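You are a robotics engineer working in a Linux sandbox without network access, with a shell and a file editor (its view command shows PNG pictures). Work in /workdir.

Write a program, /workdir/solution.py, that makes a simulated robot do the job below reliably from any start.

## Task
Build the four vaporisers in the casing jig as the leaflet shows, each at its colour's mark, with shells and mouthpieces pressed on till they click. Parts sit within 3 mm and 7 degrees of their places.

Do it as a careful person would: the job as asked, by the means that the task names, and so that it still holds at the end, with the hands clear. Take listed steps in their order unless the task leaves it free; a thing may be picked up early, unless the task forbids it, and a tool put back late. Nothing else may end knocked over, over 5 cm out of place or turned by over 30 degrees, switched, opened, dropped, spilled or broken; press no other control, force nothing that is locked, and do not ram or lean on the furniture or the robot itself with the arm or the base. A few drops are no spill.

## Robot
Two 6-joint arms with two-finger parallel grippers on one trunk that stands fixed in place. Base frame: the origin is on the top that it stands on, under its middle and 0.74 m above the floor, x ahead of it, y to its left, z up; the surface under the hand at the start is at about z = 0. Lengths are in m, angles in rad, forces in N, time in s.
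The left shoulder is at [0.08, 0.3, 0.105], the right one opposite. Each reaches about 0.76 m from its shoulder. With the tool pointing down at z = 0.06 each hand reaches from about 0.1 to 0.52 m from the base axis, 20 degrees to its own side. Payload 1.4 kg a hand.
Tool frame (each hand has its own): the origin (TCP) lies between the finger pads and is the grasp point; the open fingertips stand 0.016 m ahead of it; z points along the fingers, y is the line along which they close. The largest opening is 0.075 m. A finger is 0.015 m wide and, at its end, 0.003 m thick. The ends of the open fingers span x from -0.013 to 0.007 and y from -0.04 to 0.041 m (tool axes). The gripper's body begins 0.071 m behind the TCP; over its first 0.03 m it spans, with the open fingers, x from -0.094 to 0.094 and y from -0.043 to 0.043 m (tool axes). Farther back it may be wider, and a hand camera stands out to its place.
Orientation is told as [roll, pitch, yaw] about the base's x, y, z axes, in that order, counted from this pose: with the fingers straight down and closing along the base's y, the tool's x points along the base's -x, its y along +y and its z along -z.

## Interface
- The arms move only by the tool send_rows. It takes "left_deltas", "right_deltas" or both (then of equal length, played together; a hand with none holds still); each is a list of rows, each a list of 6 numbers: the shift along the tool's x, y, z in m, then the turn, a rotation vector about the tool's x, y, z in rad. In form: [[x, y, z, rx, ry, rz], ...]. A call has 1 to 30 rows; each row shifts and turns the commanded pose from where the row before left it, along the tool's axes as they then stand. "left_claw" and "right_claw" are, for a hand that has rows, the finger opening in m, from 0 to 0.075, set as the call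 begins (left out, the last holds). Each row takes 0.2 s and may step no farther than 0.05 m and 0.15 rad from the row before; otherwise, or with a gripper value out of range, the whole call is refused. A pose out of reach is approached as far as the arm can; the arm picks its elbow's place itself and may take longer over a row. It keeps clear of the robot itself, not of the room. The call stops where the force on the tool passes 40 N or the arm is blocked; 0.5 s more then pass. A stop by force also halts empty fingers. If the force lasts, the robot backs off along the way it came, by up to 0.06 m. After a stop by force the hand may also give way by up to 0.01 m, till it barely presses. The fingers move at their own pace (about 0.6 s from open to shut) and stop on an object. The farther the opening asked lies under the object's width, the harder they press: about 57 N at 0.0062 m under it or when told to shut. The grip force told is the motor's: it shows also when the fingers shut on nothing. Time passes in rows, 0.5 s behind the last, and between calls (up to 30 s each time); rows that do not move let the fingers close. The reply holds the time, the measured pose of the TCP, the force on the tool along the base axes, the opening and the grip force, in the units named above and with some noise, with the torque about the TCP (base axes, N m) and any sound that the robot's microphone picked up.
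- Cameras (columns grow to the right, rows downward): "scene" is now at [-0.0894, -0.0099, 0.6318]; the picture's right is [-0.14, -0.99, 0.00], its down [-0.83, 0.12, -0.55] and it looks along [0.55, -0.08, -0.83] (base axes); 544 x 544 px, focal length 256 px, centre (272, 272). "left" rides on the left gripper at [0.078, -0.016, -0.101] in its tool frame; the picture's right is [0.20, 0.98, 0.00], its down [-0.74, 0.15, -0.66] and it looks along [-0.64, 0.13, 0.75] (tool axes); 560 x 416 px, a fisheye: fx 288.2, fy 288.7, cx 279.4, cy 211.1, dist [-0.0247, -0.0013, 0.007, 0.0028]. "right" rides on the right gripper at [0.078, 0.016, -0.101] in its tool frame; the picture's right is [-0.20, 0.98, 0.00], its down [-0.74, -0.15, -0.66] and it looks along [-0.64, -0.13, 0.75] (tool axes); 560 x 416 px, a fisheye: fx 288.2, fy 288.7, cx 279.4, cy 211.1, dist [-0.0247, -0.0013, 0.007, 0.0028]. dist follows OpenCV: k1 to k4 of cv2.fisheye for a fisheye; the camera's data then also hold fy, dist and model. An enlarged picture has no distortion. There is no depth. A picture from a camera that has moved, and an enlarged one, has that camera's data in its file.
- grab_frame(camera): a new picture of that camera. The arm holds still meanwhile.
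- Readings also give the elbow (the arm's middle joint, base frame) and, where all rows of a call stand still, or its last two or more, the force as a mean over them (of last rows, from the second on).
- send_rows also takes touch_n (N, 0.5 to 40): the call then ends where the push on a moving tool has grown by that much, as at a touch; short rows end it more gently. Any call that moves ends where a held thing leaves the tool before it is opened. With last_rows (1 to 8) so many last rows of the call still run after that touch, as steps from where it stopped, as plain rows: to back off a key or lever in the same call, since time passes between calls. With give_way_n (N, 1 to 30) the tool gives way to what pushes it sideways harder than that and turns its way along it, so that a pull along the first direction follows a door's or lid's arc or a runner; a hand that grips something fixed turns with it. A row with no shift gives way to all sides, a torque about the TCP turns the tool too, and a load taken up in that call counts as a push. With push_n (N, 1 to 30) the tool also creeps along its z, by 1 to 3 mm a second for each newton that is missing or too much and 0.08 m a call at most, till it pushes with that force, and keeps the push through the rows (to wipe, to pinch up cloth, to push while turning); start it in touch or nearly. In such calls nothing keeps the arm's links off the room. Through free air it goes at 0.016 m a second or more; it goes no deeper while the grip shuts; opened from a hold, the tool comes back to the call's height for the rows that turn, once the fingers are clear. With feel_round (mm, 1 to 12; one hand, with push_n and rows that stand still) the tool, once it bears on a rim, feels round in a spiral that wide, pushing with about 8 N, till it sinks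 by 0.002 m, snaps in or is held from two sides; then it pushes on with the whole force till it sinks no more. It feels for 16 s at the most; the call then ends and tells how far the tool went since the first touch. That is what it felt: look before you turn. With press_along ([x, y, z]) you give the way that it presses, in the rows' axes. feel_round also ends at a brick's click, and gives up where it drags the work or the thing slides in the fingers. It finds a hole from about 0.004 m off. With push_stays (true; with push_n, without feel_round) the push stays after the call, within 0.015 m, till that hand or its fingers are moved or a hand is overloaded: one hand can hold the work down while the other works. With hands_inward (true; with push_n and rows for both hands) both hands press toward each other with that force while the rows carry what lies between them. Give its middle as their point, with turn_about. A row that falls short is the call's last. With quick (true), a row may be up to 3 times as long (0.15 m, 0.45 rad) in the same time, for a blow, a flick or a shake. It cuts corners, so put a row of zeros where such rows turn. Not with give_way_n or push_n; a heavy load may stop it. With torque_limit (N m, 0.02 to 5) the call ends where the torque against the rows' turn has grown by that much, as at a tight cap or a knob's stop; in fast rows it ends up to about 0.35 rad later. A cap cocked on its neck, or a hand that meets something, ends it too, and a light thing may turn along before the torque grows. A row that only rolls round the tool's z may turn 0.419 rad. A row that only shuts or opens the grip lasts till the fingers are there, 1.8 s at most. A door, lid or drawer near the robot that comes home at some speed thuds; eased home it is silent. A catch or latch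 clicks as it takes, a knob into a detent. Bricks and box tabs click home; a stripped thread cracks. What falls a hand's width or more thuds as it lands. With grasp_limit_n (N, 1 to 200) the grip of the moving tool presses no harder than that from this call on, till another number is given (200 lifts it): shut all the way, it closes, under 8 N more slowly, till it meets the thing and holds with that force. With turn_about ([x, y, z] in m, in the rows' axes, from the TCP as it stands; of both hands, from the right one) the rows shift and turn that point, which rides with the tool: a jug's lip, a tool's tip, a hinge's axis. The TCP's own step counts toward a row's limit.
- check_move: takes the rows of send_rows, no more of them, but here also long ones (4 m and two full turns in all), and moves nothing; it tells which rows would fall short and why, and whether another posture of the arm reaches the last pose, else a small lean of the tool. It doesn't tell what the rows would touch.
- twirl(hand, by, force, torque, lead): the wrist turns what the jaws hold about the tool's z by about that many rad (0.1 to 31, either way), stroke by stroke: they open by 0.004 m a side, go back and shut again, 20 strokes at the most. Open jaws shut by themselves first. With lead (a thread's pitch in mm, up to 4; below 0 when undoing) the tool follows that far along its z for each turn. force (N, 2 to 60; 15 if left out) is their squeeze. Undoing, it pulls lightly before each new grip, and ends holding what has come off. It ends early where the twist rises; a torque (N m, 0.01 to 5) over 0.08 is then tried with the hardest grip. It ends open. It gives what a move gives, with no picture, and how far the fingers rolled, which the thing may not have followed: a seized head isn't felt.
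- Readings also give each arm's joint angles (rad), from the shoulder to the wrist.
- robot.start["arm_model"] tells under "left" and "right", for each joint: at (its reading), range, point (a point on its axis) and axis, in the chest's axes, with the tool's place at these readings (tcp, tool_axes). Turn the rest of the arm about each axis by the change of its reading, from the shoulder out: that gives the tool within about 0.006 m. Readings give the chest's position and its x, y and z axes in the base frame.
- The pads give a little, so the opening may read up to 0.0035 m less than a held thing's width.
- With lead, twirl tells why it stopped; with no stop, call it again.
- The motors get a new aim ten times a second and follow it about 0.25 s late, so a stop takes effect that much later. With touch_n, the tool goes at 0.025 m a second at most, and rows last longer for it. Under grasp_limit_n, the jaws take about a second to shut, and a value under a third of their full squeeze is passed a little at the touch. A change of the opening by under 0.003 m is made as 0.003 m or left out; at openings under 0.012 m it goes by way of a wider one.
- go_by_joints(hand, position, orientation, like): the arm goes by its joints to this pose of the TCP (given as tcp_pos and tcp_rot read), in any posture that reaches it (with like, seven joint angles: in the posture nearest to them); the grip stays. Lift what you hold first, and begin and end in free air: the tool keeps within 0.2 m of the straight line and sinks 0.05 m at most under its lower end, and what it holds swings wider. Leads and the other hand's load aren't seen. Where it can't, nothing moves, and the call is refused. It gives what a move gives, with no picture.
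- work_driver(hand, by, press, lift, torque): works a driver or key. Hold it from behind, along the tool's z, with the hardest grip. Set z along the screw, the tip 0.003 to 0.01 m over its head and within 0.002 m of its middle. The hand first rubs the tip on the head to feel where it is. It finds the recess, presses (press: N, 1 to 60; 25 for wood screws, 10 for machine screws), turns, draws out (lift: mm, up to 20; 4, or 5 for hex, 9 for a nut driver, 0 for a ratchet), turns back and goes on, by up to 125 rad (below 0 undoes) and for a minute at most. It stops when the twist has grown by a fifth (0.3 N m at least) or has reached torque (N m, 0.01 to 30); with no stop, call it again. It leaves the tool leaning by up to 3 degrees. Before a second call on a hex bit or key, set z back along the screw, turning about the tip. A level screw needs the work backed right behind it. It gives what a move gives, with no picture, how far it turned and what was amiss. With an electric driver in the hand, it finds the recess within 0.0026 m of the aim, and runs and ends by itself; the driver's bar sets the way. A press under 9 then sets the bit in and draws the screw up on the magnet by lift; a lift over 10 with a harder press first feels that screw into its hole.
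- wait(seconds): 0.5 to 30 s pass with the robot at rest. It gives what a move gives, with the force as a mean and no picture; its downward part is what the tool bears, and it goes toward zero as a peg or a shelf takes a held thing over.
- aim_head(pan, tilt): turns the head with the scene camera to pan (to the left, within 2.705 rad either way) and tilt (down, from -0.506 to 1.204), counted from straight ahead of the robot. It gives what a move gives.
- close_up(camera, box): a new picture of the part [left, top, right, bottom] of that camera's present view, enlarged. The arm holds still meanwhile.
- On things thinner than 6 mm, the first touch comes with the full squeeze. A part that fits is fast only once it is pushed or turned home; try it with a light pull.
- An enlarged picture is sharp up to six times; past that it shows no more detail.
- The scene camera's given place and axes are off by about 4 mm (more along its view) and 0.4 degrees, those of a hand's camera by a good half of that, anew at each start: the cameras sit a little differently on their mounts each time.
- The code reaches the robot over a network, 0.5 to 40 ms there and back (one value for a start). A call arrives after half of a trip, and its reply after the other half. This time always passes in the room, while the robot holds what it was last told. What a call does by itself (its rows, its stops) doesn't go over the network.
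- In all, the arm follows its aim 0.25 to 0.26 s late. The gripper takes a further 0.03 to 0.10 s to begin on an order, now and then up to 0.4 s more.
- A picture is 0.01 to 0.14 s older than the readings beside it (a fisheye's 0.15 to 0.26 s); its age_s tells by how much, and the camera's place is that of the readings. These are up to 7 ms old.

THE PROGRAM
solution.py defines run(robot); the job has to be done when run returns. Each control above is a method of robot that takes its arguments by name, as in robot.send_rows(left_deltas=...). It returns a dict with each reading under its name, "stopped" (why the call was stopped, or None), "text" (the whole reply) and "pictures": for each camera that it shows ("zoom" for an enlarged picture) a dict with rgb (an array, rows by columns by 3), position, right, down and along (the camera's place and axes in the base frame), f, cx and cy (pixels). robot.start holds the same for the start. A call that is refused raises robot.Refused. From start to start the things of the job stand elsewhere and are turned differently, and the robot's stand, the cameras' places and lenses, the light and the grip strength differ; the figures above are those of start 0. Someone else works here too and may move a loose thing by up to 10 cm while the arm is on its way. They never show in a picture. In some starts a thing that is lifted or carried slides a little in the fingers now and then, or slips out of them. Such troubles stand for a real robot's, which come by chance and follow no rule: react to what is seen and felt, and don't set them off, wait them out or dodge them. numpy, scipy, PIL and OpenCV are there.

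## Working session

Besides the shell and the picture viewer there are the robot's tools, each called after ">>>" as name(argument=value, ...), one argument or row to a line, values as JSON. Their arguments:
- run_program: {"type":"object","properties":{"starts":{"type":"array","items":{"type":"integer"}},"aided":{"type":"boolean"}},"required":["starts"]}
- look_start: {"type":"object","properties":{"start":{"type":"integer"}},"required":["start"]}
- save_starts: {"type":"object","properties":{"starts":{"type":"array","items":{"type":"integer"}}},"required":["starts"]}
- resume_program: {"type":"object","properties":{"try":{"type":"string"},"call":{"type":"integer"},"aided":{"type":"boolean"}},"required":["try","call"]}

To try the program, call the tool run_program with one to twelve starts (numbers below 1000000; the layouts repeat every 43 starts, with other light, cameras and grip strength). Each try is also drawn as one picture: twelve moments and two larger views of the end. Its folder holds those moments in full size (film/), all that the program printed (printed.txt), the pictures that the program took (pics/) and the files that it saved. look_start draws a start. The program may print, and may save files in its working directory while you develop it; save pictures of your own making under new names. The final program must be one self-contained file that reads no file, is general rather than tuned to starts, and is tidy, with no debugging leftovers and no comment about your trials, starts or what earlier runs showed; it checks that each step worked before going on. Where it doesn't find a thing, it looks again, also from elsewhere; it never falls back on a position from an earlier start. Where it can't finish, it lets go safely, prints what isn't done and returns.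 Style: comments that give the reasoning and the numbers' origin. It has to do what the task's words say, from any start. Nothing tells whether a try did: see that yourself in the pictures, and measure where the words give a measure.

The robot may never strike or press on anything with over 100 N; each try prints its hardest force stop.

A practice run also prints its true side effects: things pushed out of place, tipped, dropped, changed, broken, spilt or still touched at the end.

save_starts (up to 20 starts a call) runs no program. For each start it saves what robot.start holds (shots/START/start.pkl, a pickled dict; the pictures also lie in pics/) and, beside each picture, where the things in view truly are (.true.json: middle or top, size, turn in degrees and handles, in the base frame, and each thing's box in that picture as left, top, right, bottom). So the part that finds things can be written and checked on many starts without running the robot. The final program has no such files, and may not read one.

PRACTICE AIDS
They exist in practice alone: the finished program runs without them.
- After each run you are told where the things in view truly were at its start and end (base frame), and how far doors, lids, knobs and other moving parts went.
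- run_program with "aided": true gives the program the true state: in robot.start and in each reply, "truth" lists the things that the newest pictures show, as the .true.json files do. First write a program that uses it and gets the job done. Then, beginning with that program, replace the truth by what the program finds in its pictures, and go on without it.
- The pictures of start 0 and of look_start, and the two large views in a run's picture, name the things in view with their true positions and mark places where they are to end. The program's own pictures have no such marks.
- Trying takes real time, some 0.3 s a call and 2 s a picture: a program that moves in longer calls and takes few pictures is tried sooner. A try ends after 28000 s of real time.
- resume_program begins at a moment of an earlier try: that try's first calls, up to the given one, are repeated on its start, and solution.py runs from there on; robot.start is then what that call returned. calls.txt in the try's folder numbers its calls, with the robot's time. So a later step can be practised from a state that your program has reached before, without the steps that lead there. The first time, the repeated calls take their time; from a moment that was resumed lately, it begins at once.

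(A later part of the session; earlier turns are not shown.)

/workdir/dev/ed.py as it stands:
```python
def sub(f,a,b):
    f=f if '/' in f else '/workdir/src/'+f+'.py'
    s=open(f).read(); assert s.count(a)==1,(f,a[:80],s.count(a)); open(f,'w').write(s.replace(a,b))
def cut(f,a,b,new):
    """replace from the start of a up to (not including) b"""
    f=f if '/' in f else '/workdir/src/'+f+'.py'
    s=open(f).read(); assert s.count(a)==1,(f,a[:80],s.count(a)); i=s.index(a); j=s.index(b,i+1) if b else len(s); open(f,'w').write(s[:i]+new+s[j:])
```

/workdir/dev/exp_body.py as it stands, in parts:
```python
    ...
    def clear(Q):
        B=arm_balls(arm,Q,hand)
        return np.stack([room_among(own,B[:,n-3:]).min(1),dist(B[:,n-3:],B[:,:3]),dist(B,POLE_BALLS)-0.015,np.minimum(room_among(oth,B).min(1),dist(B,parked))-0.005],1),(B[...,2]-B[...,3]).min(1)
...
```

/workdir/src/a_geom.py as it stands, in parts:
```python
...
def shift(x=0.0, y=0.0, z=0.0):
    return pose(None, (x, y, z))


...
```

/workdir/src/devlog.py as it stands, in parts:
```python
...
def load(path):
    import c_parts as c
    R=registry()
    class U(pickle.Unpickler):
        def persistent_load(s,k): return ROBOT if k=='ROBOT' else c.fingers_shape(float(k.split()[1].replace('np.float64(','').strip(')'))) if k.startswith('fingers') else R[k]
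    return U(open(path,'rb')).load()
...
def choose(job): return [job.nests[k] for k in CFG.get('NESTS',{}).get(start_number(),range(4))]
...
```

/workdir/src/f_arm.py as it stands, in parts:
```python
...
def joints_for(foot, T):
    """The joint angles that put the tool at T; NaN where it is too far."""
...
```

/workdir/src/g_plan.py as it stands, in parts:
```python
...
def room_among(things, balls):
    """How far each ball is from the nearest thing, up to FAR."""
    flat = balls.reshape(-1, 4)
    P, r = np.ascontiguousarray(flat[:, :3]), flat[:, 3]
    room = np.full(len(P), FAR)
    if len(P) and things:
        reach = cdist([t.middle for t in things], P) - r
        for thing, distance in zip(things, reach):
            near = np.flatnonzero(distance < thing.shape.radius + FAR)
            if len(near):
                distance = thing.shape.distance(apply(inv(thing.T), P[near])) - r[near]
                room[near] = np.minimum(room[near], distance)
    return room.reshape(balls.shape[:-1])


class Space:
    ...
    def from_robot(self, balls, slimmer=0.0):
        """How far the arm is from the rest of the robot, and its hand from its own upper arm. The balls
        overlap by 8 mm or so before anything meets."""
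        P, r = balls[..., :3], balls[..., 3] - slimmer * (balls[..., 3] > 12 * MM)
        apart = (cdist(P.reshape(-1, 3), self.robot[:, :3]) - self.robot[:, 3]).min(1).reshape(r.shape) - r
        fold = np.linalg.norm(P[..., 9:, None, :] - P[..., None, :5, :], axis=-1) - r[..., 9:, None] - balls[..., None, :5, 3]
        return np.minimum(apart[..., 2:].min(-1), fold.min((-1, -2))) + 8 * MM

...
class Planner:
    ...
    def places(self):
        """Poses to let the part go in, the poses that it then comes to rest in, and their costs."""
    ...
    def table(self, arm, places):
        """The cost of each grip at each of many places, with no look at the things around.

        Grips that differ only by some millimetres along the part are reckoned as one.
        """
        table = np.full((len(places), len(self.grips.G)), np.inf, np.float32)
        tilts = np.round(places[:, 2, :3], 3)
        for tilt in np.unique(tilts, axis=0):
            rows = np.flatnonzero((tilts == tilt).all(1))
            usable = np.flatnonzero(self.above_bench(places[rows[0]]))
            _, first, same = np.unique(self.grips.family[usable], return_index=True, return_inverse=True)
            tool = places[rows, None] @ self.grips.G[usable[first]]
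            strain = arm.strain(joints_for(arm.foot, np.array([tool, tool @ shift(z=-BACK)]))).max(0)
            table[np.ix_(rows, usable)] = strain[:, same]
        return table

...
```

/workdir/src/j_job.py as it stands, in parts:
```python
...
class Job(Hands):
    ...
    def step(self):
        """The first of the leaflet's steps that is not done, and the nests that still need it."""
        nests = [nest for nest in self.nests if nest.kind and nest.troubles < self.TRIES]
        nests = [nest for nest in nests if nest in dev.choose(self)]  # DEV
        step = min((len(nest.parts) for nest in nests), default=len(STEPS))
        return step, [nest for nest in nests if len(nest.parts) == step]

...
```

```bash
cd /workdir && cat src/b_shape.py && cat src/e_find.py
```

```text
from a_geom import *  # DEV


# ---------------------------------------------------------------------------
# Shapes: every thing is a union of painted convex pieces.
# ---------------------------------------------------------------------------
BENCH, RED, YELLOW, BLUE, PURPLE, WHITE, BLACK, MIXED, LIGHT = range(9)
COLOURS = {RED: "red", YELLOW: "yellow", BLUE: "blue", PURPLE: "purple"}


def ring(z, length, width, radius=0.0, x=0.0, y=0.0):
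    """Corner points (m) of a rounded rectangle given in mm."""
    arc = np.linspace(0, np.pi / 2, 7 if radius > 4.5 else 4 if radius > 0 else 1)
    points = []
    for k, (sx, sy) in enumerate(((1, 1), (-1, 1), (-1, -1), (1, -1))):
        for a in arc + k * np.pi / 2:
            points.append((x + sx * (length / 2 - radius) + radius * np.cos(a),
                           y + sy * (width / 2 - radius) + radius * np.sin(a), z))
    return np.array(points) * MM


def along_edges(A, B, spacing):
    """Evenly spaced points on the segments A-B, with the index of each one's segment."""
    counts = np.maximum(1, np.round(np.linalg.norm(B - A, axis=1) / spacing)).astype(int)
    index = np.repeat(np.arange(len(A)), counts)
    part = np.concatenate([(np.arange(n) + 0.5) / n for n in counts])[:, None]
    return A[index] + part * (B - A)[index], index


class Piece:
    """The convex hull of some points. A rough piece fills space, but its edges are not sought."""

    def __init__(self, paint, *points, dark=False, rough=False):
        self.paint, self.dark, self.rough = paint, dark, rough
        hull = ConvexHull(np.vstack(points))
        self.corners = hull.points[hull.vertices]
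        self.middle, self.span = self.corners.mean(0), (self.corners[:, 2].min(), self.corners[:, 2].max())
        self.planes = np.unique(hull.equations.round(6), axis=0)
        normals = hull.equations[:, :3]
        edges = [(*np.delete(hull.simplices[i], k), i, j)
                 for i, row in enumerate(hull.neighbors) for k, j in enumerate(row)
                 if i < j and normals[i] @ normals[j] < 0.9995]
        a, b, i, j = np.array(edges).T
        self.edges = hull.points[a], hull.points[b], normals[i], normals[j]

    def scaled(self, scale):
        piece = Piece(self.paint, self.corners * scale, dark=self.dark, rough=self.rough)
        a, b, n1, n2 = self.edges
        piece.edges = a * scale, b * scale, unit(n1 / scale), unit(n2 / scale)
        return piece


class Shape:
    """Pieces, and points on their edges that a picture can be searched for."""

    def __init__(self, pieces, spacing=2 * MM):
        self.pieces = pieces
        self.corners = np.vstack([p.corners for p in pieces])
        self.low, self.high = self.corners.min(0), self.corners.max(0)
        self.centre = (self.low + self.high) / 2
        self.radius = np.linalg.norm(self.corners - self.centre, axis=1).max()
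        A, B, n1, n2 = (np.vstack(column) for column in zip(*(p.edges for p in pieces)))
        self.points, i = along_edges(A, B, spacing)
        self.tangents, self.n1, self.n2 = unit(B - A)[i], n1[i], n2[i]
        self.crease = np.abs((self.n1 * self.n2).sum(1) - 0.9) > 0.0999
        self.exact = np.repeat([not p.rough for p in pieces], [len(p.edges[0]) for p in pieces])[i]
        self.planes = np.vstack([p.planes for p in pieces])
        self.first = np.cumsum([0] + [len(p.planes) for p in pieces[:-1]])
        self.paints = np.array([p.paint for p in pieces])

    def hit(self, T, rays):
        """Depth and piece where rays from the origin first meet the shape at pose T."""
        eye = inv(T)[:3, 3]
        slope = (rays @ T[:3, :3] @ self.planes[:, :3].T).astype(np.float32)
        height = (self.planes[:, :3] @ eye + self.planes[:, 3]).astype(np.float32)
        t = -height / np.where(np.abs(slope) < 1e-9, np.float32(1e-9), slope)
        enter = np.maximum.reduceat(np.where(slope < 0, t, -np.inf), self.first, axis=1)
        leave = np.minimum.reduceat(np.where(slope >= 0, t, np.inf), self.first, axis=1)
        enter[(enter > leave) | (enter < 0)] = np.inf
        nearest = enter.argmin(1)
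        return enter[np.arange(len(rays)), nearest], nearest

    def distance(self, P):
        """Signed distance of points from the shape; a little too small beside corners."""
        heights = P @ self.planes[:, :3].T + self.planes[:, 3]
        return np.maximum.reduceat(heights, self.first, axis=1).min(1)


def block(paint, z0, z1, *outline, rough=False, **place):
    return Piece(paint, ring(z0, *outline, **place), ring(z1, *outline, **place), rough=rough)


def filler(z0, z1, *outline, **place):
    return block(MIXED, z0, z1, *outline, rough=True, **place)


def hollow(paint, z, *outline, facing=1, deep=0.0):
    """The mouth of a hollow in a face at height z: a dark film, with its edge `deep` down a chamfer."""
    piece = Piece(paint, ring(z - 0.03, *outline), ring(z + 0.03, *outline), dark=True)
    edge = ring(z - facing * deep, *outline)
    normal = np.tile(facing * UP, (len(edge), 1))
    piece.edges = edge, np.roll(edge, 1, 0), normal, normal
    return piece
from c_parts import *  # DEV
from d_view import *  # DEV


def find_jig(view):
    """The jig's pose from a picture of the bench, or None."""
    cell = 3 * MM
    x, y = np.meshgrid(np.arange(0.1, 0.5, cell), np.arange(-0.55, 0.55, cell), indexing="ij")
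    uv = view.pixels(np.stack([x, y, np.full_like(x, 6 * MM)], -1))
    flat = paints_of(view.sample(uv)) * view.inside(uv)[..., None]
    best = (0, None)
    for yaw in np.arange(-120, -59, 3) * DEG:
        score = 0
        for k, colour in enumerate(COLOURS):
            for paint, across, size in ((colour, -30, (3, 9)), (BLACK, 16, (2, 12)), (BLACK, -16, (2, 12))):
                d = rz(yaw) @ [(k - 1.5) * 62 * MM, across * MM, 0] / cell
                mean = cv2.blur(flat[..., paint], size[::-1])
                moved = cv2.warpAffine(mean, np.float32([[1, 0, -d[1]], [0, 1, -d[0]]]), mean.shape[::-1])
                score = score + moved * (1 if paint == colour else 0.25)
        at = np.unravel_index(score.argmax(), score.shape)
        best = max(best, (score[at], (x[at], y[at], yaw)), key=lambda b: b[0])
    if best[0] < 2.2:
        return None
    x, y, yaw = best[1]
    return pose(rz(yaw), (x, y, 0))


def locate(view, shape, guess, prior, others=(), slack=3 * MM, fine=True):
    """A Fit with poses and covariance in the world's frame; its result is in `world`."""
    back = inv(view.C)
    R = turn6(back[:3, :3])
    task = view, shape, back @ guess, R @ prior @ R.T, [(o.shape, back @ o.T) for o in others], slack
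    fit = best_fit(*task) if fine else Fit(*task, fine=False)
    fit.world = view.C @ fit.T
    return fit


def in_sight(lens, C, P, things, margin=4):
    """Which points a camera at pose C has in its picture, with none of the things before them."""
    back = inv(C)
    P = apply(back, P)
    rays, depth = unit(P), np.linalg.norm(P, axis=1)
    seen = lens.inside(lens.project(P), margin) & (P[:, 2] > 0.03)
    for thing in things:
        near = np.flatnonzero(seen & (np.linalg.norm(np.cross(rays, apply(back, thing.middle)), axis=1) < thing.shape.radius))
        if len(near):
            seen[near] = thing.shape.hit(back @ thing.T, rays[near])[0] > depth[near] - 2 * MM
    return seen


def facing(view, core, fit, others):
    """How well a fit has the core's battery on the right side. Turned by half, a core has much the
    same outline, but its blue is then wrong over 0.2 to 0.45 of the battery's area."""
    back, battery = inv(view.C), Shape([p for p in core.shape.pieces if p.paint == BLUE])
    P = apply(fit.T, battery.corners)
    uv = view.project(P)
    margin = 0.25 * np.ptp(uv, axis=0).max()
    grid = np.stack(np.meshgrid(*np.linspace(uv.min(0) - margin, uv.max(0) + margin, 50).T), -1)
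    rays, free = view.rays(grid.reshape(-1, 2)), view.inside(grid).ravel()
    depth, piece = core.shape.hit(fit.T, rays)
    drawn = np.isfinite(depth) & (core.shape.paints[piece] == BLUE)
    for other in others:
        behind = np.inf if BLUE in other.shape.paints else norm(P.mean(0))
        free &= other.shape.hit(back @ other.T, rays)[0] >= np.minimum(depth, behind)
    wrong = np.abs(paints_of(view.sample(grid))[..., BLUE].ravel() - drawn)[free].sum()
    return 0.5 * fit.sharpness - wrong / max(np.isfinite(battery.hit(fit.T, rays)[0]).sum(), 1)


def band_wrong(view, shell, T, others):
    """Whether a shell shows its colour where pose T has the white band, and less so near its other end."""
    coloured = []
    for z, unseen in ((BAND, 0.0), (LENGTH - BAND, 0.3)):
        corners = ring(z, *BODY)
        P = apply(T, along_edges(corners, np.roll(corners, 1, 0), 2 * MM)[0])
        uv = view.pixels(P[in_sight(view, view.C, P, others + [Thing(shell.name, shell.shape, T)])])
        coloured.append(paints_of(view.sample(uv[None]))[0, :, shell.paint].mean() if len(uv) > 7 else unseen)
    dev.say("   band %.2f %.2f" % tuple(coloured))  # DEV
    return coloured[0] > coloured[1] + 0.3


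def shows_through(view, shape, fit, behind, others):
    """The share of a thing's edges that are seen although the fitted shape should hide them."""
    back = inv(view.C)
    lines = Outline(view, behind.shape, back @ behind.T, [(t.shape, back @ t.T) for t in others if t is not behind], 900)
    if len(lines) == 0:
        return 0.0
    hidden = np.all([np.isfinite(shape.hit(fit.T, view.rays(lines.uv + k * lines.normal))[0]) for k in (-6, 6)], axis=0)
    return (lines.search(2)[1][hidden] > 0.35).sum() / max(hidden.sum(), 10)


NEAREST = 20 * MM  # nothing nearer to a camera is drawn


def draw(canvas, view, shape, T, step, corner=(0, 0), label=None):
    """Paints a shape at world pose T into a picture shrunk `step` times, far pieces first."""
    M = inv(view.C) @ T
    eye = inv(M)[:3, 3]
    for piece in sorted(shape.pieces, key=lambda p: -(abs(eye[2] - np.clip(eye[2], *p.span))
                                                      + 0.01 * norm(eye - p.middle))):
        P = apply(M, piece.corners) - (0, 0, NEAREST)
        A, B = P[P[:, 2] > 0][:, None], P[P[:, 2] <= 0]
        if len(A):  # what lies behind the camera is cut off
            P = np.vstack([A[:, 0], (A + (B - A) * A[..., 2:] / (A - B)[..., 2:]).reshape(-1, 3)]) + (0, 0, NEAREST)
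            uv = (view.project(P) + 0.5) / step - 0.5 - corner
            hull = cv2.convexHull(np.clip(uv * 16, -1e6, 1e6).astype(np.int32))
            cv2.fillConvexPoly(canvas, hull, int(piece.paint if label is None else label), cv2.LINE_8, 4)


def resting(shape, R, xy, floor=0.0):
    """The pose with turn R that has its middle over xy and its lowest corner on the floor."""
    return pose(R, (*(xy - (R @ shape.centre)[:2]), floor - (shape.corners @ R[2]).min()))


class Search:
    """Looks for parts in a view, by what they would add to a drawing of the things known.

    Each patch of paint that the drawing lacks is compared with every way a missing part
    can lie. The best few are fitted to the edges, and the one that explains most is kept.
    `flat` things lie under parts; `screens` may hide them; `zone` tells where parts can be.
    With `askew`, parts may also lean on something, as they do after a fall.
    """

    SUITS = 2.45  # a part in plain view suits the picture by about 3.4, a false one by less than this

    def __init__(self, view, flat, screens, zone, distance, askew=False):
        self.view, self.flat, self.screens, self.zone, self.askew = view, list(flat), list(screens), zone, askew
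        self.step = max(1, round(1.3 * MM * view.f[0] / distance))
        self.paints = view.paint_map(self.step)
        self.parts, self.labels = [], None

    def floor(self, P):
        """What a part at P most likely stands on: the jig's plate or the bench."""
        x, y, _ = apply(inv(self.flat[0].T), P)
        return PLATE * MM * (JIG.low[0] < x < JIG.high[0] and JIG.low[1] < y < JIG.high[1])

    def gains(self):
        """For each paint, what a pixel gains by being drawn in it instead of as it is."""
        view, size = self.view, self.paints.shape[:2]
        labels, front, blind = (np.zeros(size, np.uint8) for _ in range(3))
        for thing in self.flat + sorted(self.parts, key=lambda t: -norm(t.middle - view.C[:3, 3])):
            draw(labels, view, thing.shape, thing.T, self.step)
        for things, canvas in ((self.parts, front), (self.screens, blind)):
            for thing in things:
                draw(canvas, view, thing.shape, thing.T, self.step, label=1)
        self.labels = labels[..., None]
        gain = self.paints[..., :LIGHT] - np.take_along_axis(self.paints, self.labels, 2)
        # Where a known part is drawn, a new one may as well lie behind it.
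        gain[front > 0] = np.maximum(gain[front > 0], -0.15)
        gain[blind > 0] = np.minimum(gain[blind > 0], 0) * 0.3
        return gain

    def patches(self, gain, paint):
        """Box, area and place of each unexplained patch of a paint."""
        mask = cv2.morphologyEx((gain[..., paint] > 0.5).astype(np.uint8), cv2.MORPH_OPEN, np.ones((3, 3)))
        _, _, stats, centres = cv2.connectedComponentsWithStats(mask)
        for (x, y, w, h, area), centre in zip(stats[1:], centres[1:]):
            P = self.view.on_plane((centre + 0.5) * self.step - 0.5, 15 * MM)
            pixel = norm(P - self.view.C[:3, 3]) * self.step / self.view.f[0]
            if 50 < area * (pixel / MM) ** 2 < 9000 and self.zone(P):
                yield (x, y, w, h), area, P

    def template(self, shape, T):
        """A small drawing of the shape, and where its corner lies."""
        uv = (self.view.pixels(apply(T, shape.corners)) + 0.5) / self.step - 0.5
        corner = np.floor(uv.min(0)).astype(int) - 3
        size = np.minimum(np.ceil(uv.max(0)).astype(int) + 4 - corner, 400)
        canvas = np.zeros(size[::-1], np.uint8)
        draw(canvas, self.view, shape, T, self.step, corner)
        return canvas, corner

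    @staticmethod
    def window(gain, corner, size):
        out = np.zeros((size[1], size[0], gain.shape[2]), np.float32)
        low, high = np.maximum(corner, 0), np.minimum(corner + size, gain.shape[1::-1])
        if (high > low).all():
            (a, b), (c, d) = low - corner, high - corner
            out[b:d, a:c] = gain[low[1]:high[1], low[0]:high[0]]
        return out

    def scores(self, gain, part, canvas, low, size):
        """The gain of a drawing at each place in a window, less the same paint just outside it."""
        area = self.window(gain, low, size)
        rim = cv2.dilate((canvas > 0).astype(np.uint8), np.ones((5, 5))) > (canvas > 0)
        layers = [(np.maximum(area[..., part.paint], 0), -0.6 * rim)]
        layers += [(area[..., p], canvas == p) for p in set(part.shape.paints)]
        return sum(cv2.matchTemplate(np.ascontiguousarray(a), b.astype(np.float32), cv2.TM_CCORR) for a, b in layers)

    def guesses(self, gain, part, paint, box, area):
        """The best place and heading for each way the part can lie on a patch of one of its paints."""
        view, shape = self.view, part.shape
        centre = (np.array(box[:2]) + np.array(box[2:]) / 2) * self.step
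        leans = [rx(0)] + [turn(a * DEG) for turn in (rx, ry) for a in (22, -22) if self.askew and part.kind is not CORE]
        for lean, (rest, usual) in itertools.product(leans, part.kind.rests):
            rest = lean @ rest
            half = part.kind.symmetric and abs(rest[2, 2]) > 0.99
            height = resting(shape, rest, np.zeros(2))[2, 3] + (rest @ shape.centre)[2]
            floor = self.floor(view.on_plane(centre, height))
            height += floor
            xy = view.on_plane(centre, height)[:2]
            found = []
            for yaw in np.arange(0, 180 if half else 360, 15) * DEG:
                T = resting(shape, rz(yaw) @ rest, xy, floor)
                canvas, corner = self.template(shape, T)
                v, u = np.nonzero(canvas == paint)
                if not 0 < len(u) <= 5 * area:
                    continue
                # Slide it so that this paint covers the patch, or any piece of a larger one.
                play = np.abs(np.array(box[2:]) - (np.ptp(u), np.ptp(v))) // 2 + 4
                low = np.array(box[:2]) + np.array(box[2:]) // 2 - ((u.min() + u.max()) // 2, (v.min() + v.max()) // 2) - play
                scores = self.scores(gain, part, canvas, low, 2 * play + canvas.shape[::-1])
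                _, score, _, at = cv2.minMaxLoc(scores)
                moved = view.on_plane(centre + (low + at - corner) * self.step, height)[:2]
                found.append((score * (0.9 + 0.1 * usual), yaw, usual, resting(shape, rz(yaw) @ rest, moved, floor)))
            found.sort(key=lambda f: -f[0])
            other = [f for f in found if abs(wrap(f[1] - found[0][1], np.pi if half else 2 * np.pi)) > 50 * DEG]
            for score, _, usual, T in found[:1] + other[:1]:
                yield score, part, usual, T

    def shading(self, shape, T, canvas, corner):
        """Correlation of the picture's lightness with the rule that tops are light and hollows dark."""
        v, u = np.nonzero(canvas)
        uv = np.stack([u, v], 1) + corner
        uv = uv[((uv >= 0) & (uv < self.paints.shape[1::-1])).all(1)][::max(1, len(uv) // 400)]
        rays = self.view.rays((uv + 0.5) * self.step - 0.5)
        M = inv(self.view.C) @ T
        depth, piece = shape.hit(M, rays)
        use = np.isfinite(depth) & (shape.paints[piece] == shape.paints[0])
        if use.sum() < 20:
            return 0.0
        P = apply(inv(M), rays[use] * depth[use, None])
        normals = np.stack([shape.distance(P + 1e-5 * e) - shape.distance(P - 1e-5 * e) for e in np.eye(3)], 1)
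        model = np.where([shape.pieces[i].dark for i in piece[use]], -0.6, unit(normals) @ T[2, :3])
        light = self.paints[uv[use, 1], uv[use, 0], LIGHT]
        model, light = model - model.mean(), light - light.mean()
        return float(model @ light / np.sqrt((model @ model + 0.02 * len(P)) * (light @ light + 0.005 * len(P))))

    def judge(self, gain, part, usual, T):
        """Fits a guess to the edges. Returns how likely it is beside other readings, how well it
        suits the picture, and its pose."""
        near = [t for t in self.flat + self.parts + self.screens
                if t in self.screens or norm(t.middle - T[:3, 3]) < t.shape.radius + 0.15]
        loose = 10 if self.askew else 7 if part.kind is CORE and T[2, 2] < 0.9 else 0.7
        prior = spread([4, 4, loose * 0.6], [loose, loose, 10])
        if self.askew:  # it may lie on top of something, and so be nearer than it was thought
            sight = np.r_[unit(T[:3, 3] - self.view.C[:3, 3]) * 8 * MM, 0, 0, 0]
            prior += np.outer(sight, sight)
        fit = locate(self.view, part.shape, T, prior, near, 4 * MM, fine=False)
        canvas, corner = self.template(part.shape, fit.world)
        size = np.array(canvas.shape[::-1])
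        score = float(self.scores(gain, part, canvas, corner, size)[0, 0])
        stands_out = (canvas > 0) & (canvas != self.window(self.labels, corner, size)[..., 0])
        if score < 0.2 * max(stands_out.sum(), 10) or not self.zone(apply(fit.world, part.shape.centre)):
            return -np.inf, 0.0, T
        lowest = apply(fit.world, part.shape.corners)[:, 2].min()
        if lowest < 0:  # it only seems smaller than it is
            sight = fit.world[:3, 3] - self.view.C[:3, 3]
            fit.world = shift(*sight * -lowest / min(sight[2], -0.05)) @ fit.world
        match = np.take_along_axis(self.window(self.paints, corner, size), canvas[..., None], 2)[canvas > 0].mean()
        back = inv(self.view.C)
        lines = Outline(self.view, part.shape, fit.T, [(t.shape, back @ t.T) for t in near], 150, plain=True)
        creases = lines.search(1)[1][lines.sign == 0] if len(lines) else []
        suits = (match + fit.support + (np.mean(creases) if len(creases) > 8 else 0.4)
                 + self.shading(part.shape, fit.world, canvas, corner))
        if 1.9 < suits < self.SUITS:  # odd light spoils paint and shading, but no false part has such sharp edges
            fine = locate(self.view, part.shape, fit.world, spread(2, 2), near, 2 * MM)
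            suits += 0.55 * (fine.sharpness > 0.5 and fine.evidence > 40)
        self.last = np.round([match, fit.support, np.mean(creases) if len(creases) > 8 else 0.4, suits], 2)  # DEV
        area = score * (self.step * norm(fit.T[:3, 3]) / self.view.f[0] / MM) ** 2
        return np.log(area) + suits + 0.5 * fit.sharpness + 0.7 * usual, suits, fit.world

    def options(self, gain, paint, parts, readings):
        """The readings of a paint's patches as one of these parts that suit the picture."""
        kinds = {part.kind: part for part in parts}
        for box, area, _ in self.patches(gain, paint):
            key = (paint, *box, area, paint == parts[0].paint)
            if key not in readings:
                guesses = sorted((g for p in kinds.values() for g in self.guesses(gain, p, paint, box, area)),
                                 key=lambda g: -g[0])
                readings[key] = [(*self.judge(gain, *g[1:]), g[1].kind) for g in guesses[:8]
                                 if g[0] > max(0.62 * guesses[0][0], 0.2 * area)]
            yield from ((likely, T, kinds[kind], key) for likely, suits, T, kind in readings[key]
                        if kind in kinds and suits > self.SUITS)

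    def run(self, missing, known=()):
        """Gives each missing part that is seen its pose; returns those parts."""
        self.parts, missing, readings, found = list(known), list(missing), {}, []
        while missing:
            gain, cores = self.gains(), [part for part in missing if part.kind is CORE]
            options = [option for paint in {part.paint for part in missing}
                       for option in self.options(gain, paint, [p for p in missing if p.paint == paint], readings)]
            if cores and not options:  # before the white leaflet, a core shows only by its battery or its board
                options = [option for paint in (BLUE, BLACK) for option in self.options(gain, paint, cores, readings)]
            if not options:
                break
            _, T, part, key = max(options, key=lambda option: option[0])
            loose = self.askew or abs(T[2, 2]) < 0.9  # on a rounded side it can rest at many angles
            part.T, part.doubt = T, spread([2.5, 2.5, 2], 5) if loose else spread([2.5, 2.5, 0.7], [1, 1, 5])
            readings[key] = []
            missing.remove(part)
            self.parts.append(part)
            found.append(part)
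            # Readings of other patches that this part has just explained are void.
            for key, old in list(readings.items()):
                if any(norm(apply(r[2], r[3].centre) - part.middle) < 0.06 for r in old):
                    del readings[key]
        return found
```

```bash
cd /workdir && cat src/d_view.py && cat dev/scenetest.py && sed -n 112,189p src/c_parts.py
```

```text
from b_shape import *  # DEV


# ---------------------------------------------------------------------------
# Pictures, and the fit of a shape's pose to the edges in one.
# ---------------------------------------------------------------------------
BENCH_RGB = np.array([0.66, 1.0, 0.85])  # the green mat, in the light that makes white white


def white_balance(rgb, otherwise=np.full(3, 1 / 120)):
    """Gains that bring the mat in this picture to BENCH_RGB; each camera has its own cast."""
    x = rgb.reshape(-1, 3).astype(float)
    r, g, b = x.T
    mat = (g > 1.2 * r) & (g > 1.02 * b) & (b > 1.05 * r) & (g > 40)
    return BENCH_RGB / np.median(x[mat], 0) if mat.mean() > 0.03 else otherwise


def paints_of(colour):
    """How much each balanced colour looks like each paint, from 0 to 1.

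    Ratios of the channels hardly change in shade. As (log R/G, log B/G) the mat lies at
    (-0.4, -0.15), red at (1.1, -0.1), yellow at (0.2, -1.3), blue at (-0.55, 0.6), purple
    at (0.45, 0.85) and greys at 0; the ramps lie about halfway between.
    """
    logs = np.log(np.maximum(colour, 0) + np.float32(0.04))
    a, b = logs[..., 0] - logs[..., 1], logs[..., 2] - logs[..., 1]
    light = logs.max(-1)
    red = ramp(a - np.abs(b), 0.15, 0.45)
    yellow = ramp(-b - np.maximum(a, 0), 0.3, 0.6)
    blue = np.minimum(ramp(b - 0.3 * a, 0.22, 0.5), ramp(-a, 0.0, 0.2))
    purple = np.minimum(np.minimum(ramp(b, 0.18, 0.42), ramp(a, -0.1, 0.1)), ramp(b - 0.5 * a, 0, 0.2))
    rest = np.maximum(1 - red - yellow - blue - purple, 0)
    bench = rest * ramp(-a, 0.16, 0.32) * ramp(light, -1.3, -0.95)
    grey = rest - bench
    return np.stack([bench, red, yellow, blue, purple, grey * ramp(light, -0.75, -0.4),
                     grey * ramp(-light, 0.1, 0.45), grey, light], -1)


def camera_pose(picture):
    u, _, v = np.linalg.svd(np.array([picture[k] for k in ("right", "down", "along")], float).T)
    return pose(u @ v, picture["position"])


class View:
    """A picture with its camera. `C` is the best guess of the camera's true pose."""

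    def __init__(self, picture, gains, C=None):
        self.image = picture["rgb"].astype(np.float32) * gains.astype(np.float32)
        self.size = np.array(self.image.shape[1::-1])
        self.f = np.array([picture["f"], picture.get("fy", picture["f"])])
        self.centre = np.array([picture["cx"], picture["cy"]]) - 0.5  # pixels count from their corner
        self.dist = picture.get("dist")
        self.C = camera_pose(picture) if C is None else C
        self.maps = {}
        self.screens = []  # what of the robot's hand is in the way
        self.made_of = picture, gains  # DEV

    def project(self, P):
        """Pixels of points given in the camera's frame."""
        P = np.asarray(P)
        if self.dist is None:
            return P[..., :2] / np.maximum(P[..., 2:], 1e-3) * self.f + self.centre
        r = np.linalg.norm(P[..., :2], axis=-1, keepdims=True) + 1e-12
        t = np.arctan2(r, P[..., 2:])
        t = t * np.polyval([*self.dist[::-1], 1], np.minimum(t, 1.2) ** 2)
        return P[..., :2] * t / r * self.f + self.centre

    def pixels(self, P):
        return self.project(apply(inv(self.C), P))

    def rays(self, uv):
        xy = (np.asarray(uv, float) - self.centre) / self.f
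        if self.dist is not None:
            r = np.linalg.norm(xy, axis=-1, keepdims=True) + 1e-12
            t = r
            for _ in range(3):
                t = r / np.polyval([*self.dist[::-1], 1], np.minimum(t, 1.2) ** 2)
            xy = xy * np.tan(np.minimum(t, 1.5)) / r
        return unit(np.concatenate([xy, np.ones_like(xy[..., :1])], -1))

    def on_plane(self, uv, z):
        d = self.rays(uv) @ self.C[:3, :3].T
        return self.C[:3, 3] + d * (z - self.C[2, 3]) / d[..., 2:]

    def inside(self, uv, margin=0):
        return ((uv >= margin) & (uv <= self.size - 1 - margin)).all(-1)

    def sample(self, uv):
        return cv2.remap(self.image, uv.astype(np.float32), None, cv2.INTER_LINEAR,
                         borderMode=cv2.BORDER_REPLICATE)

    def paint_map(self, step):
        """Paints of the picture shrunk `step` times."""
        if step not in self.maps:
            small = cv2.resize(self.image, None, fx=1 / step, fy=1 / step, interpolation=cv2.INTER_AREA)
            self.maps[step] = paints_of(small if step > 1 else cv2.GaussianBlur(small, (0, 0), 0.7))
        return self.maps[step]


class Outline:
    """The edge points of a shape at pose T (camera frame) that the picture should show.

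    Two rays, just either side of each point, tell which paints meet there, and whether
    one of the `others` (shape, pose) hides it. `key` is the paint whose map should step
    down along the normal where `sign` is 1, up where it is -1. With `plain`, any change of
    colour counts too, though less, and edges that no paint tells (`sign` 0) are taken in.
    """

    def __init__(self, view, shape, T, others=(), most=260, plain=False):
        eye = inv(T)[:3, 3]
        sight = unit(eye - shape.points)
        f1, f2 = (shape.n1 * sight).sum(1), (shape.n2 * sight).sum(1)
        chosen = np.flatnonzero(shape.exact & ((f1 * f2 < 0) | ((f1 > 0) & (f2 > 0) & shape.crease)))
        P = apply(T, shape.points[chosen])
        chosen = chosen[view.inside(view.project(P), 4) & (P[:, 2] > 0.02)]
        if len(chosen) > 2 * most:
            chosen = chosen[np.linspace(0, len(chosen) - 1, 2 * most).astype(int)]
        P = apply(T, shape.points[chosen])
        uv, depth = view.project(P), np.linalg.norm(P, axis=1)
        run = unit(view.project(P + 1e-4 * shape.tangents[chosen] @ T[:3, :3].T) - uv)
        normal = run[:, ::-1] * (1, -1)
        aside = np.maximum(1.5, 0.35 * MM * view.f[0] / depth)[:, None] * normal
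        rays = view.rays(np.vstack([uv - aside, uv + aside]))
        own, piece = shape.hit(T, rays)
        paint = np.where(np.isinf(own), BENCH, shape.paints[piece])
        met, depths = own.copy(), np.tile(depth, 2)
        for other, pose_ in others:
            centre = apply(pose_, other.centre)
            near = np.flatnonzero(np.linalg.norm(np.cross(rays, centre), axis=1) < other.radius)
            if len(near):
                t, piece = other.hit(pose_, rays[near])
                closer = t < met[near]
                met[near[closer]], paint[near[closer]] = t[closer], other.paints[piece[closer]]
        in_front = (met < depths - 4 * MM).reshape(2, -1)
        hidden = in_front.all(0) | (in_front & (met < own).reshape(2, -1)).any(0)
        mine = np.isfinite(own).reshape(2, -1)
        before, after = paint.reshape(2, -1)
        # The more telling paint is the key: a colour before the mat; black is told by lightness.
        rank = np.array([2, 3, 3, 3, 3, 1, 0, 0])
        first = rank[before] + 0.5 * mine[0] >= rank[after] + 0.5 * mine[1]
        key, sign = np.where(first, before, after), np.where(first, 1, -1)
        grey = rank[key] < 3
        key[grey & ((before == BLACK) | (after == BLACK))] = LIGHT
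        sign[(before == after) | (grey & ((before == MIXED) | (after == MIXED)))] = 0
        keep = np.flatnonzero(~hidden & mine.any(0) & ((sign != 0) | plain))
        self.points, self.uv, self.normal = shape.points[chosen[keep]], uv[keep], normal[keep]
        self.key, self.sign = key[keep], sign[keep]
        self.view, self.plain = view, plain

    def __len__(self):
        return len(self.points)

    def move(self, T):
        self.uv = self.view.project(apply(T, self.points))

    def search(self, reach):
        """Offset (px) along each normal to the best edge within reach, and its strength."""
        w = 2 if reach < 5 else int(2 + reach / 5)
        s = np.arange(-reach - w - 1, reach + w + 2)
        line = self.uv[:, None] + s[None, :, None] * self.normal[:, None]
        side = self.normal[:, None, ::-1] * (1, -1)
        colour = sum(self.view.sample(line + k * side) for k in (-1, 0, 1)) / 3
        n = np.arange(len(self))
        levels = np.dstack([paints_of(colour)[n, :, self.key], np.log(np.maximum(colour, 0) + 0.15)])
        total = np.cumsum(np.pad(levels, ((0, 0), (1, 0), (0, 0))), 1)
        at = np.arange(w + 1, len(s) - w - 1)
        steps = (total[:, at] - total[:, at - w] - total[:, at + w + 1] + total[:, at + 1]) / w
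        step = np.tanh(1.2 * steps[..., 0] * (self.sign * np.where(self.key == LIGHT, 1.6, 1))[:, None])
        if self.plain:
            step = np.maximum(step, 0) + 0.5 * np.tanh(4 * np.abs(steps[..., 1:]).max(2))
        step *= self.view.inside(line[:, at], 1)
        best = (step * np.exp(-0.5 * (s[at] / (reach + 1.0)) ** 2)).argmax(1)
        strength, i = step[n, best], at[best]
        # The paint maps are not linear in a blurred edge; its true place is where the
        # colour itself changes fastest.
        window = colour[n[:, None], i[:, None] + np.arange(-3, 4)]
        change = np.diff(window, axis=1) @ unit(window[:, -1] - window[:, 0])[..., None]
        weight = np.maximum(change[..., 0] - 0.4 * change.max(1), 0) + 1e-9
        return s[i] + weight @ np.arange(-2.5, 3) / weight.sum(1), strength

    def slide(self, reach, spread_px=None):
        """The shift of the whole outline (px) that suits the paint maps best, and how well."""
        step = int(np.clip(round(reach / 16), 1, 6))
        maps = self.view.paint_map(step)
        use = np.flatnonzero(self.sign)[::max(1, len(self) // 120)]
        k = np.arange(-(reach // step), reach // step + 1, dtype=np.int32)
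        du, dv = (g.ravel() for g in np.meshgrid(k, k))
        score = 0
        for way in (-1, 1):
            u, v = np.round((self.uv[use] + 0.5) / step - 0.5 + way * 1.6 * self.normal[use]).astype(np.int32).T
            values = maps[np.clip(v[:, None] + dv, 0, maps.shape[0] - 1),
                          np.clip(u[:, None] + du, 0, maps.shape[1] - 1), self.key[use, None]]
            score = score - way * self.sign[use, None] * values
        score = np.clip(score, -1, 1).mean(0)
        best = (score - 0.05 * (du * du + dv * dv) * (step / reach) ** 2).argmax()
        return np.array([du[best], dv[best]]) * step, score[best]


def colour_shown(view, shape, T, others):
    """How much of a shape's colour the picture shows where it should; 1 if little of it is in sight."""
    uv = view.project(apply(T, shape.corners))
    grid = np.stack(np.meshgrid(*np.linspace(uv.min(0), uv.max(0), 24).T), -1)
    rays = view.rays(grid.reshape(-1, 2))
    depth, piece = shape.hit(T, rays)
    coloured = np.array([p.paint in COLOURS and not p.dark for p in shape.pieces])
    use = np.flatnonzero(np.isfinite(depth) & coloured[piece] & view.inside(grid).ravel())
    for other, pose_ in others:
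        if len(use) >= 60:
            use = use[other.hit(pose_, rays[use])[0] > depth[use] - MM]
    return paints_of(view.sample(grid)).reshape(len(rays), -1)[use, shape.paints[piece[use]]].mean() if len(use) >= 60 else 1.0


class Fit:
    """Pose T of a shape in the camera's frame, from a guess with covariance `prior`.

    `support` is the share of its outline that is found on an edge and `sharpness` the share found
    to within 0.3 mm; `info` is what the picture alone tells about the pose (inverse covariance),
    `count` the number of points in view, `evidence` how many more of them fit than would by chance.
    """

    # Filled in by whoever knows the camera's pose: the pose in the world's frame, its covariance,
    # how many standard deviations it lies from the guess, and for a core how well it faces.
    world, doubt, surprise, mark = None, None, 0.0, 0.0

    def __init__(self, view, shape, guess, prior, others=(), slack=3 * MM, start=None, fine=True):
        self.args = view, shape, guess, prior, others, slack  # DEV
        self.T = guess.copy() if start is None else start.copy()
        self.support, self.sharpness, self.evidence, self.count = 0.0, 0.0, 0.0, 0
        self.info, most = np.zeros((6, 6)), 260 if fine else 120
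        middle = apply(self.T, shape.centre)
        depth = norm(middle) if shape.radius < 0.06 else max(0.6 * norm(middle), 0.1)
        scale = view.f[0] / depth
        reach = int(np.clip(slack * scale, 3, 100))
        if reach > 14:
            outline = Outline(view, shape, self.T, others, most)
            if len(outline) < 12:
                return
            duv = outline.slide(reach)[0]
            uv = outline.uv.mean(0)
            distance = np.linalg.norm(apply(self.T, outline.points), axis=1).mean()
            self.T[:3, 3] += (view.rays(uv + duv) - view.rays(uv)) * distance
            reach = int(np.clip(reach / 3, 10, 20))
        # Light and shade make an outline look some 0.2 mm larger or smaller all round, which
        # passes for a shift along the line of sight. That share is taken out again at the end.
        swell = np.r_[middle * 0.2 * MM / shape.radius, 0, 0, 0]
        belief = np.linalg.inv(prior + np.outer(swell, swell))
        reaches = [reach] * 2 + [r for r in (12, 8, 5) if r < reach] + [3] * (2 + fine)
        for k, reach in enumerate(reaches):
            plain = fine and k >= 2 and reach <= max(5, MM * scale)  # else any edge nearby would do
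            if k % 2 == 0 or k == len(reaches) - 1 or plain > outline.plain:
                outline = Outline(view, shape, self.T, others, most, plain)
            if len(outline) < 12:
                if plain or not fine:
                    return
                continue
            outline.move(self.T)
            offset, strength = outline.search(reach)
            target = outline.uv + offset[:, None] * outline.normal
            found = ramp(strength, 0.18, 0.45)
            for width in (0.6, 0.35, 0.25):
                P = apply(self.T, outline.points)
                uv = view.project(P)
                slope = np.stack([((view.project(P + 1e-5 * e) - uv) * outline.normal).sum(1)
                                  for e in np.eye(3)], 1) / 1e-5
                J = np.hstack([slope, np.cross(P - self.T[:3, 3], slope)])
                miss = ((target - uv) * outline.normal).sum(1)
                soft = max(reach * width, 0.2 * MM * scale)
                weight = found / (1 + (miss / soft) ** 2) ** 2
                # Neighbouring points share their errors: count them as 40 independent ones,
                # each off by the blur (0.35 px) and the model's own error (0.1 mm).
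                weight *= min(1, 40 / len(miss)) / (0.35 ** 2 + (0.1 * MM * scale) ** 2 + 0.1 * (reach - 3))
                info, pull = (J.T * weight) @ J, (J.T * weight) @ miss
                self.T = nudge(self.T, np.linalg.solve(info + belief, pull + belief @ gap(self.T, guess)))
        self.T = nudge(self.T, -swell * (swell @ belief @ gap(guess, self.T)))
        self.info = info - np.outer(info @ swell, info @ swell) / (1 + swell @ info @ swell)
        self.count = len(outline)
        share = np.where(outline.sign == 0, 0.15, 1)  # a crease shows only in some lights
        if fine:  # edges alone can deceive: an empty nest has just the outline of a cap
            found = found * ramp(colour_shown(view, shape, self.T, others), 0.03, 0.15)
        self.support = float(np.average(found * (np.abs(miss) < max(1.5, 0.45 * MM * scale)), weights=share))
        self.sharpness = float(np.average(found * np.exp(-(miss / max(0.8, 0.3 * MM * scale)) ** 2), weights=share))
        self.evidence = (self.sharpness - 0.2) * share.sum()
        self.outline, self.miss, self.found = outline, miss, found  # DEV


def best_fit(view, shape, guess, prior, others=(), slack=3 * MM, start=None):
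    """A wide search can end on a neighbouring edge; then one that keeps nearer does better."""
    fit = Fit(view, shape, guess, prior, others, slack, start)
    for narrow in (2.2 * MM, 1 * MM):
        if fit.support < 0.85 and narrow < slack:
            fit = max(fit, Fit(view, shape, guess, prior, others, narrow, start), key=lambda f: f.evidence)
    return fit
"""scenetest.py: the first scene picture of each start, searched anew and compared with what was found then"""
import sys,glob,re,time; sys.path[:0]=['/workdir/src','/workdir/dev']
import devlog as dev
from j_job import *
from viz import sheet
runs={}
for d in sorted(glob.glob('/workdir/runs/0[1-9]*_start*')):
    try: t=open(d+'/dev.txt').read()
    except OSError: continue
    m=re.search(r'#(\d+) scene; missing',t); ck=sorted(glob.glob(d+'/ck*.pkl'))
    if m and ck and int(d.split('/')[-1][:3])>=18 and 'jig support' in t[:m.start()] and int(m.group(1))==3: runs[int(d.split('start')[1])]=(d,ck[0])
want=[int(a) for a in sys.argv[1:]] or sorted(runs); ims=[]
for s in want:
    if s not in runs: continue
    d,ck=runs[s]
    try: job=dev.load(ck)[0]; _,view,old,screens=dev.load(d+'/fits/003.pkl')
    except Exception as e: print(s,'cannot load',e); continue
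    job.parts=new_parts(); job.furnish(view); t=time.time()
    hints=job.search(view,screens,0.75,job.parts)
    msg=[]
    for p in job.parts:
        c=[o for o in old if o.name==p.name and o.T is not None]
        if p.T is None: msg.append('MISSING '+p.name+('' if len(c)<sum(q.name==p.name for q in old) else ' (was found)'))
        elif not c or min(norm(o.middle-p.middle) for o in c)>3*MM: msg.append('new %s %s'%(p.name,(p.middle*1e3).round()))
    print(s,'%.0fs'%(time.time()-t),'leaflet',(apply(inv(job.jig.T),job.leaflet.T[:3,3])[:2]*1e3).round(),'rack',(apply(inv(job.jig.T),job.furniture[1].T[:3,3])[:2]*1e3).round(),'lid',(apply(inv(job.jig.T),job.furniture[3].T[:3,3])[:2]*1e3).round(),msg,len(hints),flush=True)
    im=dev.picture(view)
    for p in job.furniture[:4]:
        for u,v in Outline(view,p.shape,inv(view.C)@p.T,most=200).uv: cv2.circle(im,(int(u),int(v)),3,(255,0,255),-1)
    cv2.imwrite('/tmp/sc%d.jpg'%s,im[:im.shape[0]//2])
UPPER_ARM = Shape([block(MIXED, 10, 300, 80, 80, 15)], spacing=1)
ARM_PLATE = Shape([block(BLACK, 0, 3, 72, 204)], spacing=1)


class Kind:
    """A kind of part; heights are in mm, angles in degrees.

    level: the height of its underside over the jig's plate when it is built in.
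    rise: how far over that it clears what it goes onto; lips: the heights at which it can catch on an edge.
    rests: the ways it may be found, as (turn from upright, how usual).
    downs: how else than upright it may be set down, as (tilt that it rests at, tilt that it is let go at, cost).
    lean: the most that the tool may lean to build it in; lever: how far beside it the wrist may then be.
    drop: it may be let fall from so far over its place. squeeze: the grip, in N.
    """

    def __init__(self, name, build, level, rise, lips, rests, downs, lean=31, lever=30, drop=0, squeeze=200, clicks=False):
        self.name, self.level, self.rise, self.lips = name, level * MM, rise * MM, np.array(lips) * MM
        self.coloured, self.symmetric = build not in (core_shape, seal_shape), build is not core_shape
        self.shapes = {paint: build(paint) for paint in (COLOURS if self.coloured else [WHITE])}
        self.centre = next(iter(self.shapes.values())).centre
        self.rests = [(np.eye(3), 1.0)] + rests
        self.ways_down = [(np.eye(3), 0.0, 0.3 * (not self.symmetric))] + [
            (rx(sign * rest * DEG), sign * (tilt - rest) * DEG, cost) for rest, tilt, cost in downs for sign in (1, -1)]
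        self.lean, self.lever, self.drop = lean * DEG, lever * MM, drop * MM
        self.squeeze, self.clicks = squeeze, clicks


def sides(turn, degrees, weight):
    return [(turn(sign * degrees * DEG), weight) for sign in (1, -1)]


# Near the bench the hand can swing through little more than 80 degrees, so a low part is
# turned up by letting it go on an edge: cap and seal fall upright from as far as 60 degrees.
FLAT_DOWNS = [(0, 15, 0.75), (0, 30, 1.5), (0, 45, 2.25)]
CAP = Kind("end cap", cap_shape, 0, NEST, [NEST], [(rx(np.pi), 0.5), (rx(90 * DEG), 0.4), (ry(90 * DEG), 0.1)],
           FLAT_DOWNS + [(90, 100, 2)], lean=50, lever=150, drop=4.5)
CORE = Kind("core", core_shape, 3, 14.4, [14.4], sides(rx, 86, 1) + sides(rx, 69, 0.9) + sides(ry, 86, 0.8)
            + sides(ry, 67, 0.9), [(86, 86, 0)], lean=60, lever=100)
SHELL = Kind("shell", shell_shape, 10, 73, [63.5, 7.4], [(rx(90 * DEG), 1), (ry(90 * DEG), 0.5), (rx(np.pi), 0.6)],
             [(90, 90, 0)], clicks=True)
SEAL = Kind("top seal", seal_shape, 73.5, 9.7, [9.7], [(rx(np.pi), 0.4), (rx(110 * DEG), 0.5), (ry(127 * DEG), 0.1)],
            FLAT_DOWNS + [(110, 110, 2)], lever=150, drop=4.5, squeeze=10)
MOUTHPIECE = Kind("mouthpiece", mouthpiece_shape, 78.2, 8.9, [5],
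                  [(rx(111 * DEG), 1), (rx(np.pi), 0.4), (ry(114 * DEG), 0.3)],
                  [(0, 12, 0.6), (0, 24, 1.2), (111, 111, 0)], clicks=True)
STEPS = (CAP, CORE, SHELL, SEAL, MOUTHPIECE)  # the leaflet's order


class Thing:
    """Something on the bench, at pose T."""

    def __init__(self, name, shape, T):
        self.name, self.shape, self.T = name, shape, T

    @property
    def middle(self):
        return apply(self.T, self.shape.centre)


class Part(Thing):
    """A part of the job. T is None while it is not known where it is."""

    def __init__(self, kind, colour):
        self.kind, self.paint = kind, colour if kind.coloured else WHITE
        super().__init__(f"{COLOURS[colour]} {kind.name}" if kind.coloured else kind.name, kind.shapes[self.paint], None)
        self.doubt = None  # the covariance of T
        self.last_seen = None  # where it was when it was lost
        self.unseen = 1.0  # for each cell of the bench, the odds that it was overlooked there since then
        self.failed = []  # the (arm, grip) pairs that went wrong
        self.carries = 0  # how often it has been set down
        self.clicked = False

    def lose(self, where=None):
        self.last_seen, self.T, self.unseen = self.middle if where is None else where, None, 1.0


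def new_parts():
    return [Part(kind, colour) for kind in STEPS for colour in COLOURS]
```

```bash
cd /workdir && python3 - <<'E'
import sys; sys.path.insert(0,'/workdir/dev')
from ed import *
sub('b_shape','''        heights = P @ self.planes[:, :3].T + self.planes[:, 3]
        return np.maximum.reduceat(heights, self.first, axis=1).min(1)
''','''        heights = (P[k:k + BATCH] @ self.planes[:, :3].T + self.planes[:, 3] for k in range(0, len(P) or 1, BATCH))
        return np.concatenate([np.maximum.reduceat(h, self.first, axis=1).min(1) for h in heights])
''')
sub('b_shape','''COLOURS = {RED''','''BATCH = 1000  # so many points are reckoned with at a time, to spare memory
COLOURS = {RED''')
sub('g_plan','''        reach = cdist([t.middle for t in things], P) - r
        for thing, distance in zip(things, reach):
            near = np.flatnonzero(distance < thing.shape.radius + FAR)
''','''        for thing in things:
            near = np.flatnonzero(cdist([thing.middle], P)[0] - r < thing.shape.radius + FAR)
''')
sub('g_plan','''        apart = (cdist(P.reshape(-1, 3), self.robot[:, :3]) - self.robot[:, 3]).min(1).reshape(r.shape) - r
''','''        batches = np.array_split(P.reshape(-1, 3), 1 + r.size // BATCH)
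        apart = np.concatenate([(cdist(B, self.robot[:, :3]) - self.robot[:, 3]).min(1) for B in batches]).reshape(r.shape) - r
''')
E
cd /tmp/x_start23; export OMP_NUM_THREADS=1 OPENBLAS_NUM_THREADS=1; python3 /tmp/mem.py
```

```text
imports (87, 46) [('JIG', 228), ('CORE.5', 180), ('MOUTHPIECE.1', 222)] 48
load         peak +  37 MB kept + 20  0.1 s (117, 46) 134
(879, 1626, 3)
furnish      peak +  40 MB kept + 15  0.8 s (163, 49) 163
search       peak +  26 MB kept +  0  29.8 s (169, 53) 169
vantages     peak +   9 MB kept +  0  0.1 s (170, 54) 169
route        peak +   6 MB kept +  0  0.0 s (170, 54) 170
shows        peak +   1 MB kept +  0  0.0 s (170, 54) 170
choose cap   peak + 264 MB kept +  5  10.9 s (171, 55) 425
choose hard  peak + 219 MB kept + 80  19.0 s (315, 55) 425
```

```bash
cd /workdir && python3 - <<'E'
import sys; sys.path.insert(0,'/workdir/dev')
from ed import *
sub('g_plan','''            tool = places[rows, None] @ self.grips.G[usable[first]]
            strain = arm.strain(joints_for(arm.foot, np.array([tool, tool @ shift(z=-BACK)]))).max(0)
            table[np.ix_(rows, usable)] = strain[:, same]
''','''            for some in np.array_split(rows, 1 + len(rows) // 40):
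                tool = places[some, None] @ self.grips.G[usable[first]]
                strain = arm.strain(joints_for(arm.foot, np.array([tool, tool @ shift(z=-BACK)]))).max(0)
                table[np.ix_(some, usable)] = strain[:, same]
''')
E
cat > /tmp/mem2.py <<'E'
import sys,time,resource,tracemalloc,glob
sys.path[:0]=['/workdir/src','/workdir/dev']
import devlog as dev, g_plan as g
from j_job import *
tracemalloc.start()
stat={}
def wrap_(cls,name):
    f=getattr(cls,name)
    def w(*a,**k):
        tracemalloc.reset_peak(); b=tracemalloc.get_traced_memory()[0]; t=time.time(); out=f(*a,**k); c,p=tracemalloc.get_traced_memory()
        s=stat.setdefault(name,[0,0,0,0]); s[0]+=1; s[1]+=time.time()-t; s[2]=max(s[2],(p-b)/2**20); s[3]=max(s[3],p/2**20)
        if name=='table': stat['shape']=[out.shape[0],out.shape[1],0,0]
        return out
    setattr(cls,name,w)
for n in ('rate','table','add_grips','above_bench','by_way_of'): wrap_(g.Planner,n)
wrap_(g,'grips_of')
for ck in sys.argv[1:]:
    job=dev.load(ck)[0]; stat.clear(); m=job.choose(job.step()[1])[0]
    print(m.part.name,m.cost,resource.getrusage(0).ru_maxrss//1024); 
    for k,v in stat.items(): print('  ',k,np.round(v,1))
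E
cd /tmp/x_start23; export OMP_NUM_THREADS=1 OPENBLAS_NUM_THREADS=1; python3 /tmp/mem2.py $(ls /workdir/runs/031_start54/ck*.pkl | head -n 1) /workdir/runs/030_start23/ck0575.pkl
```

```text
purple end cap -0.013847676634757361 174
   grips_of [ 5.   1.5  9.3 17.4]
   above_bench [96.   0.   0.8 54.6]
   rate [72.   9.8 13.7 65.9]
   add_grips [ 1.   0.8  5.1 16.5]
   table [ 4.   1.8  7.8 48.6]
   shape [5400  324    0    0]
   by_way_of [ 1.   5.9 42.  54.6]
blue shell 7.369413434953581 347
   grips_of [  3.   13.8 146.4 193.9]
   above_bench [ 34.    0.1  12.7 192.5]
   rate [ 22.    6.5  12.9 203.1]
   add_grips [  2.    4.4  15.5 115.7]
   table [  4.    0.7  17.  177.9]
   shape [2268 1732    0    0]
   by_way_of [  1.    1.7  92.1 192.5]
```

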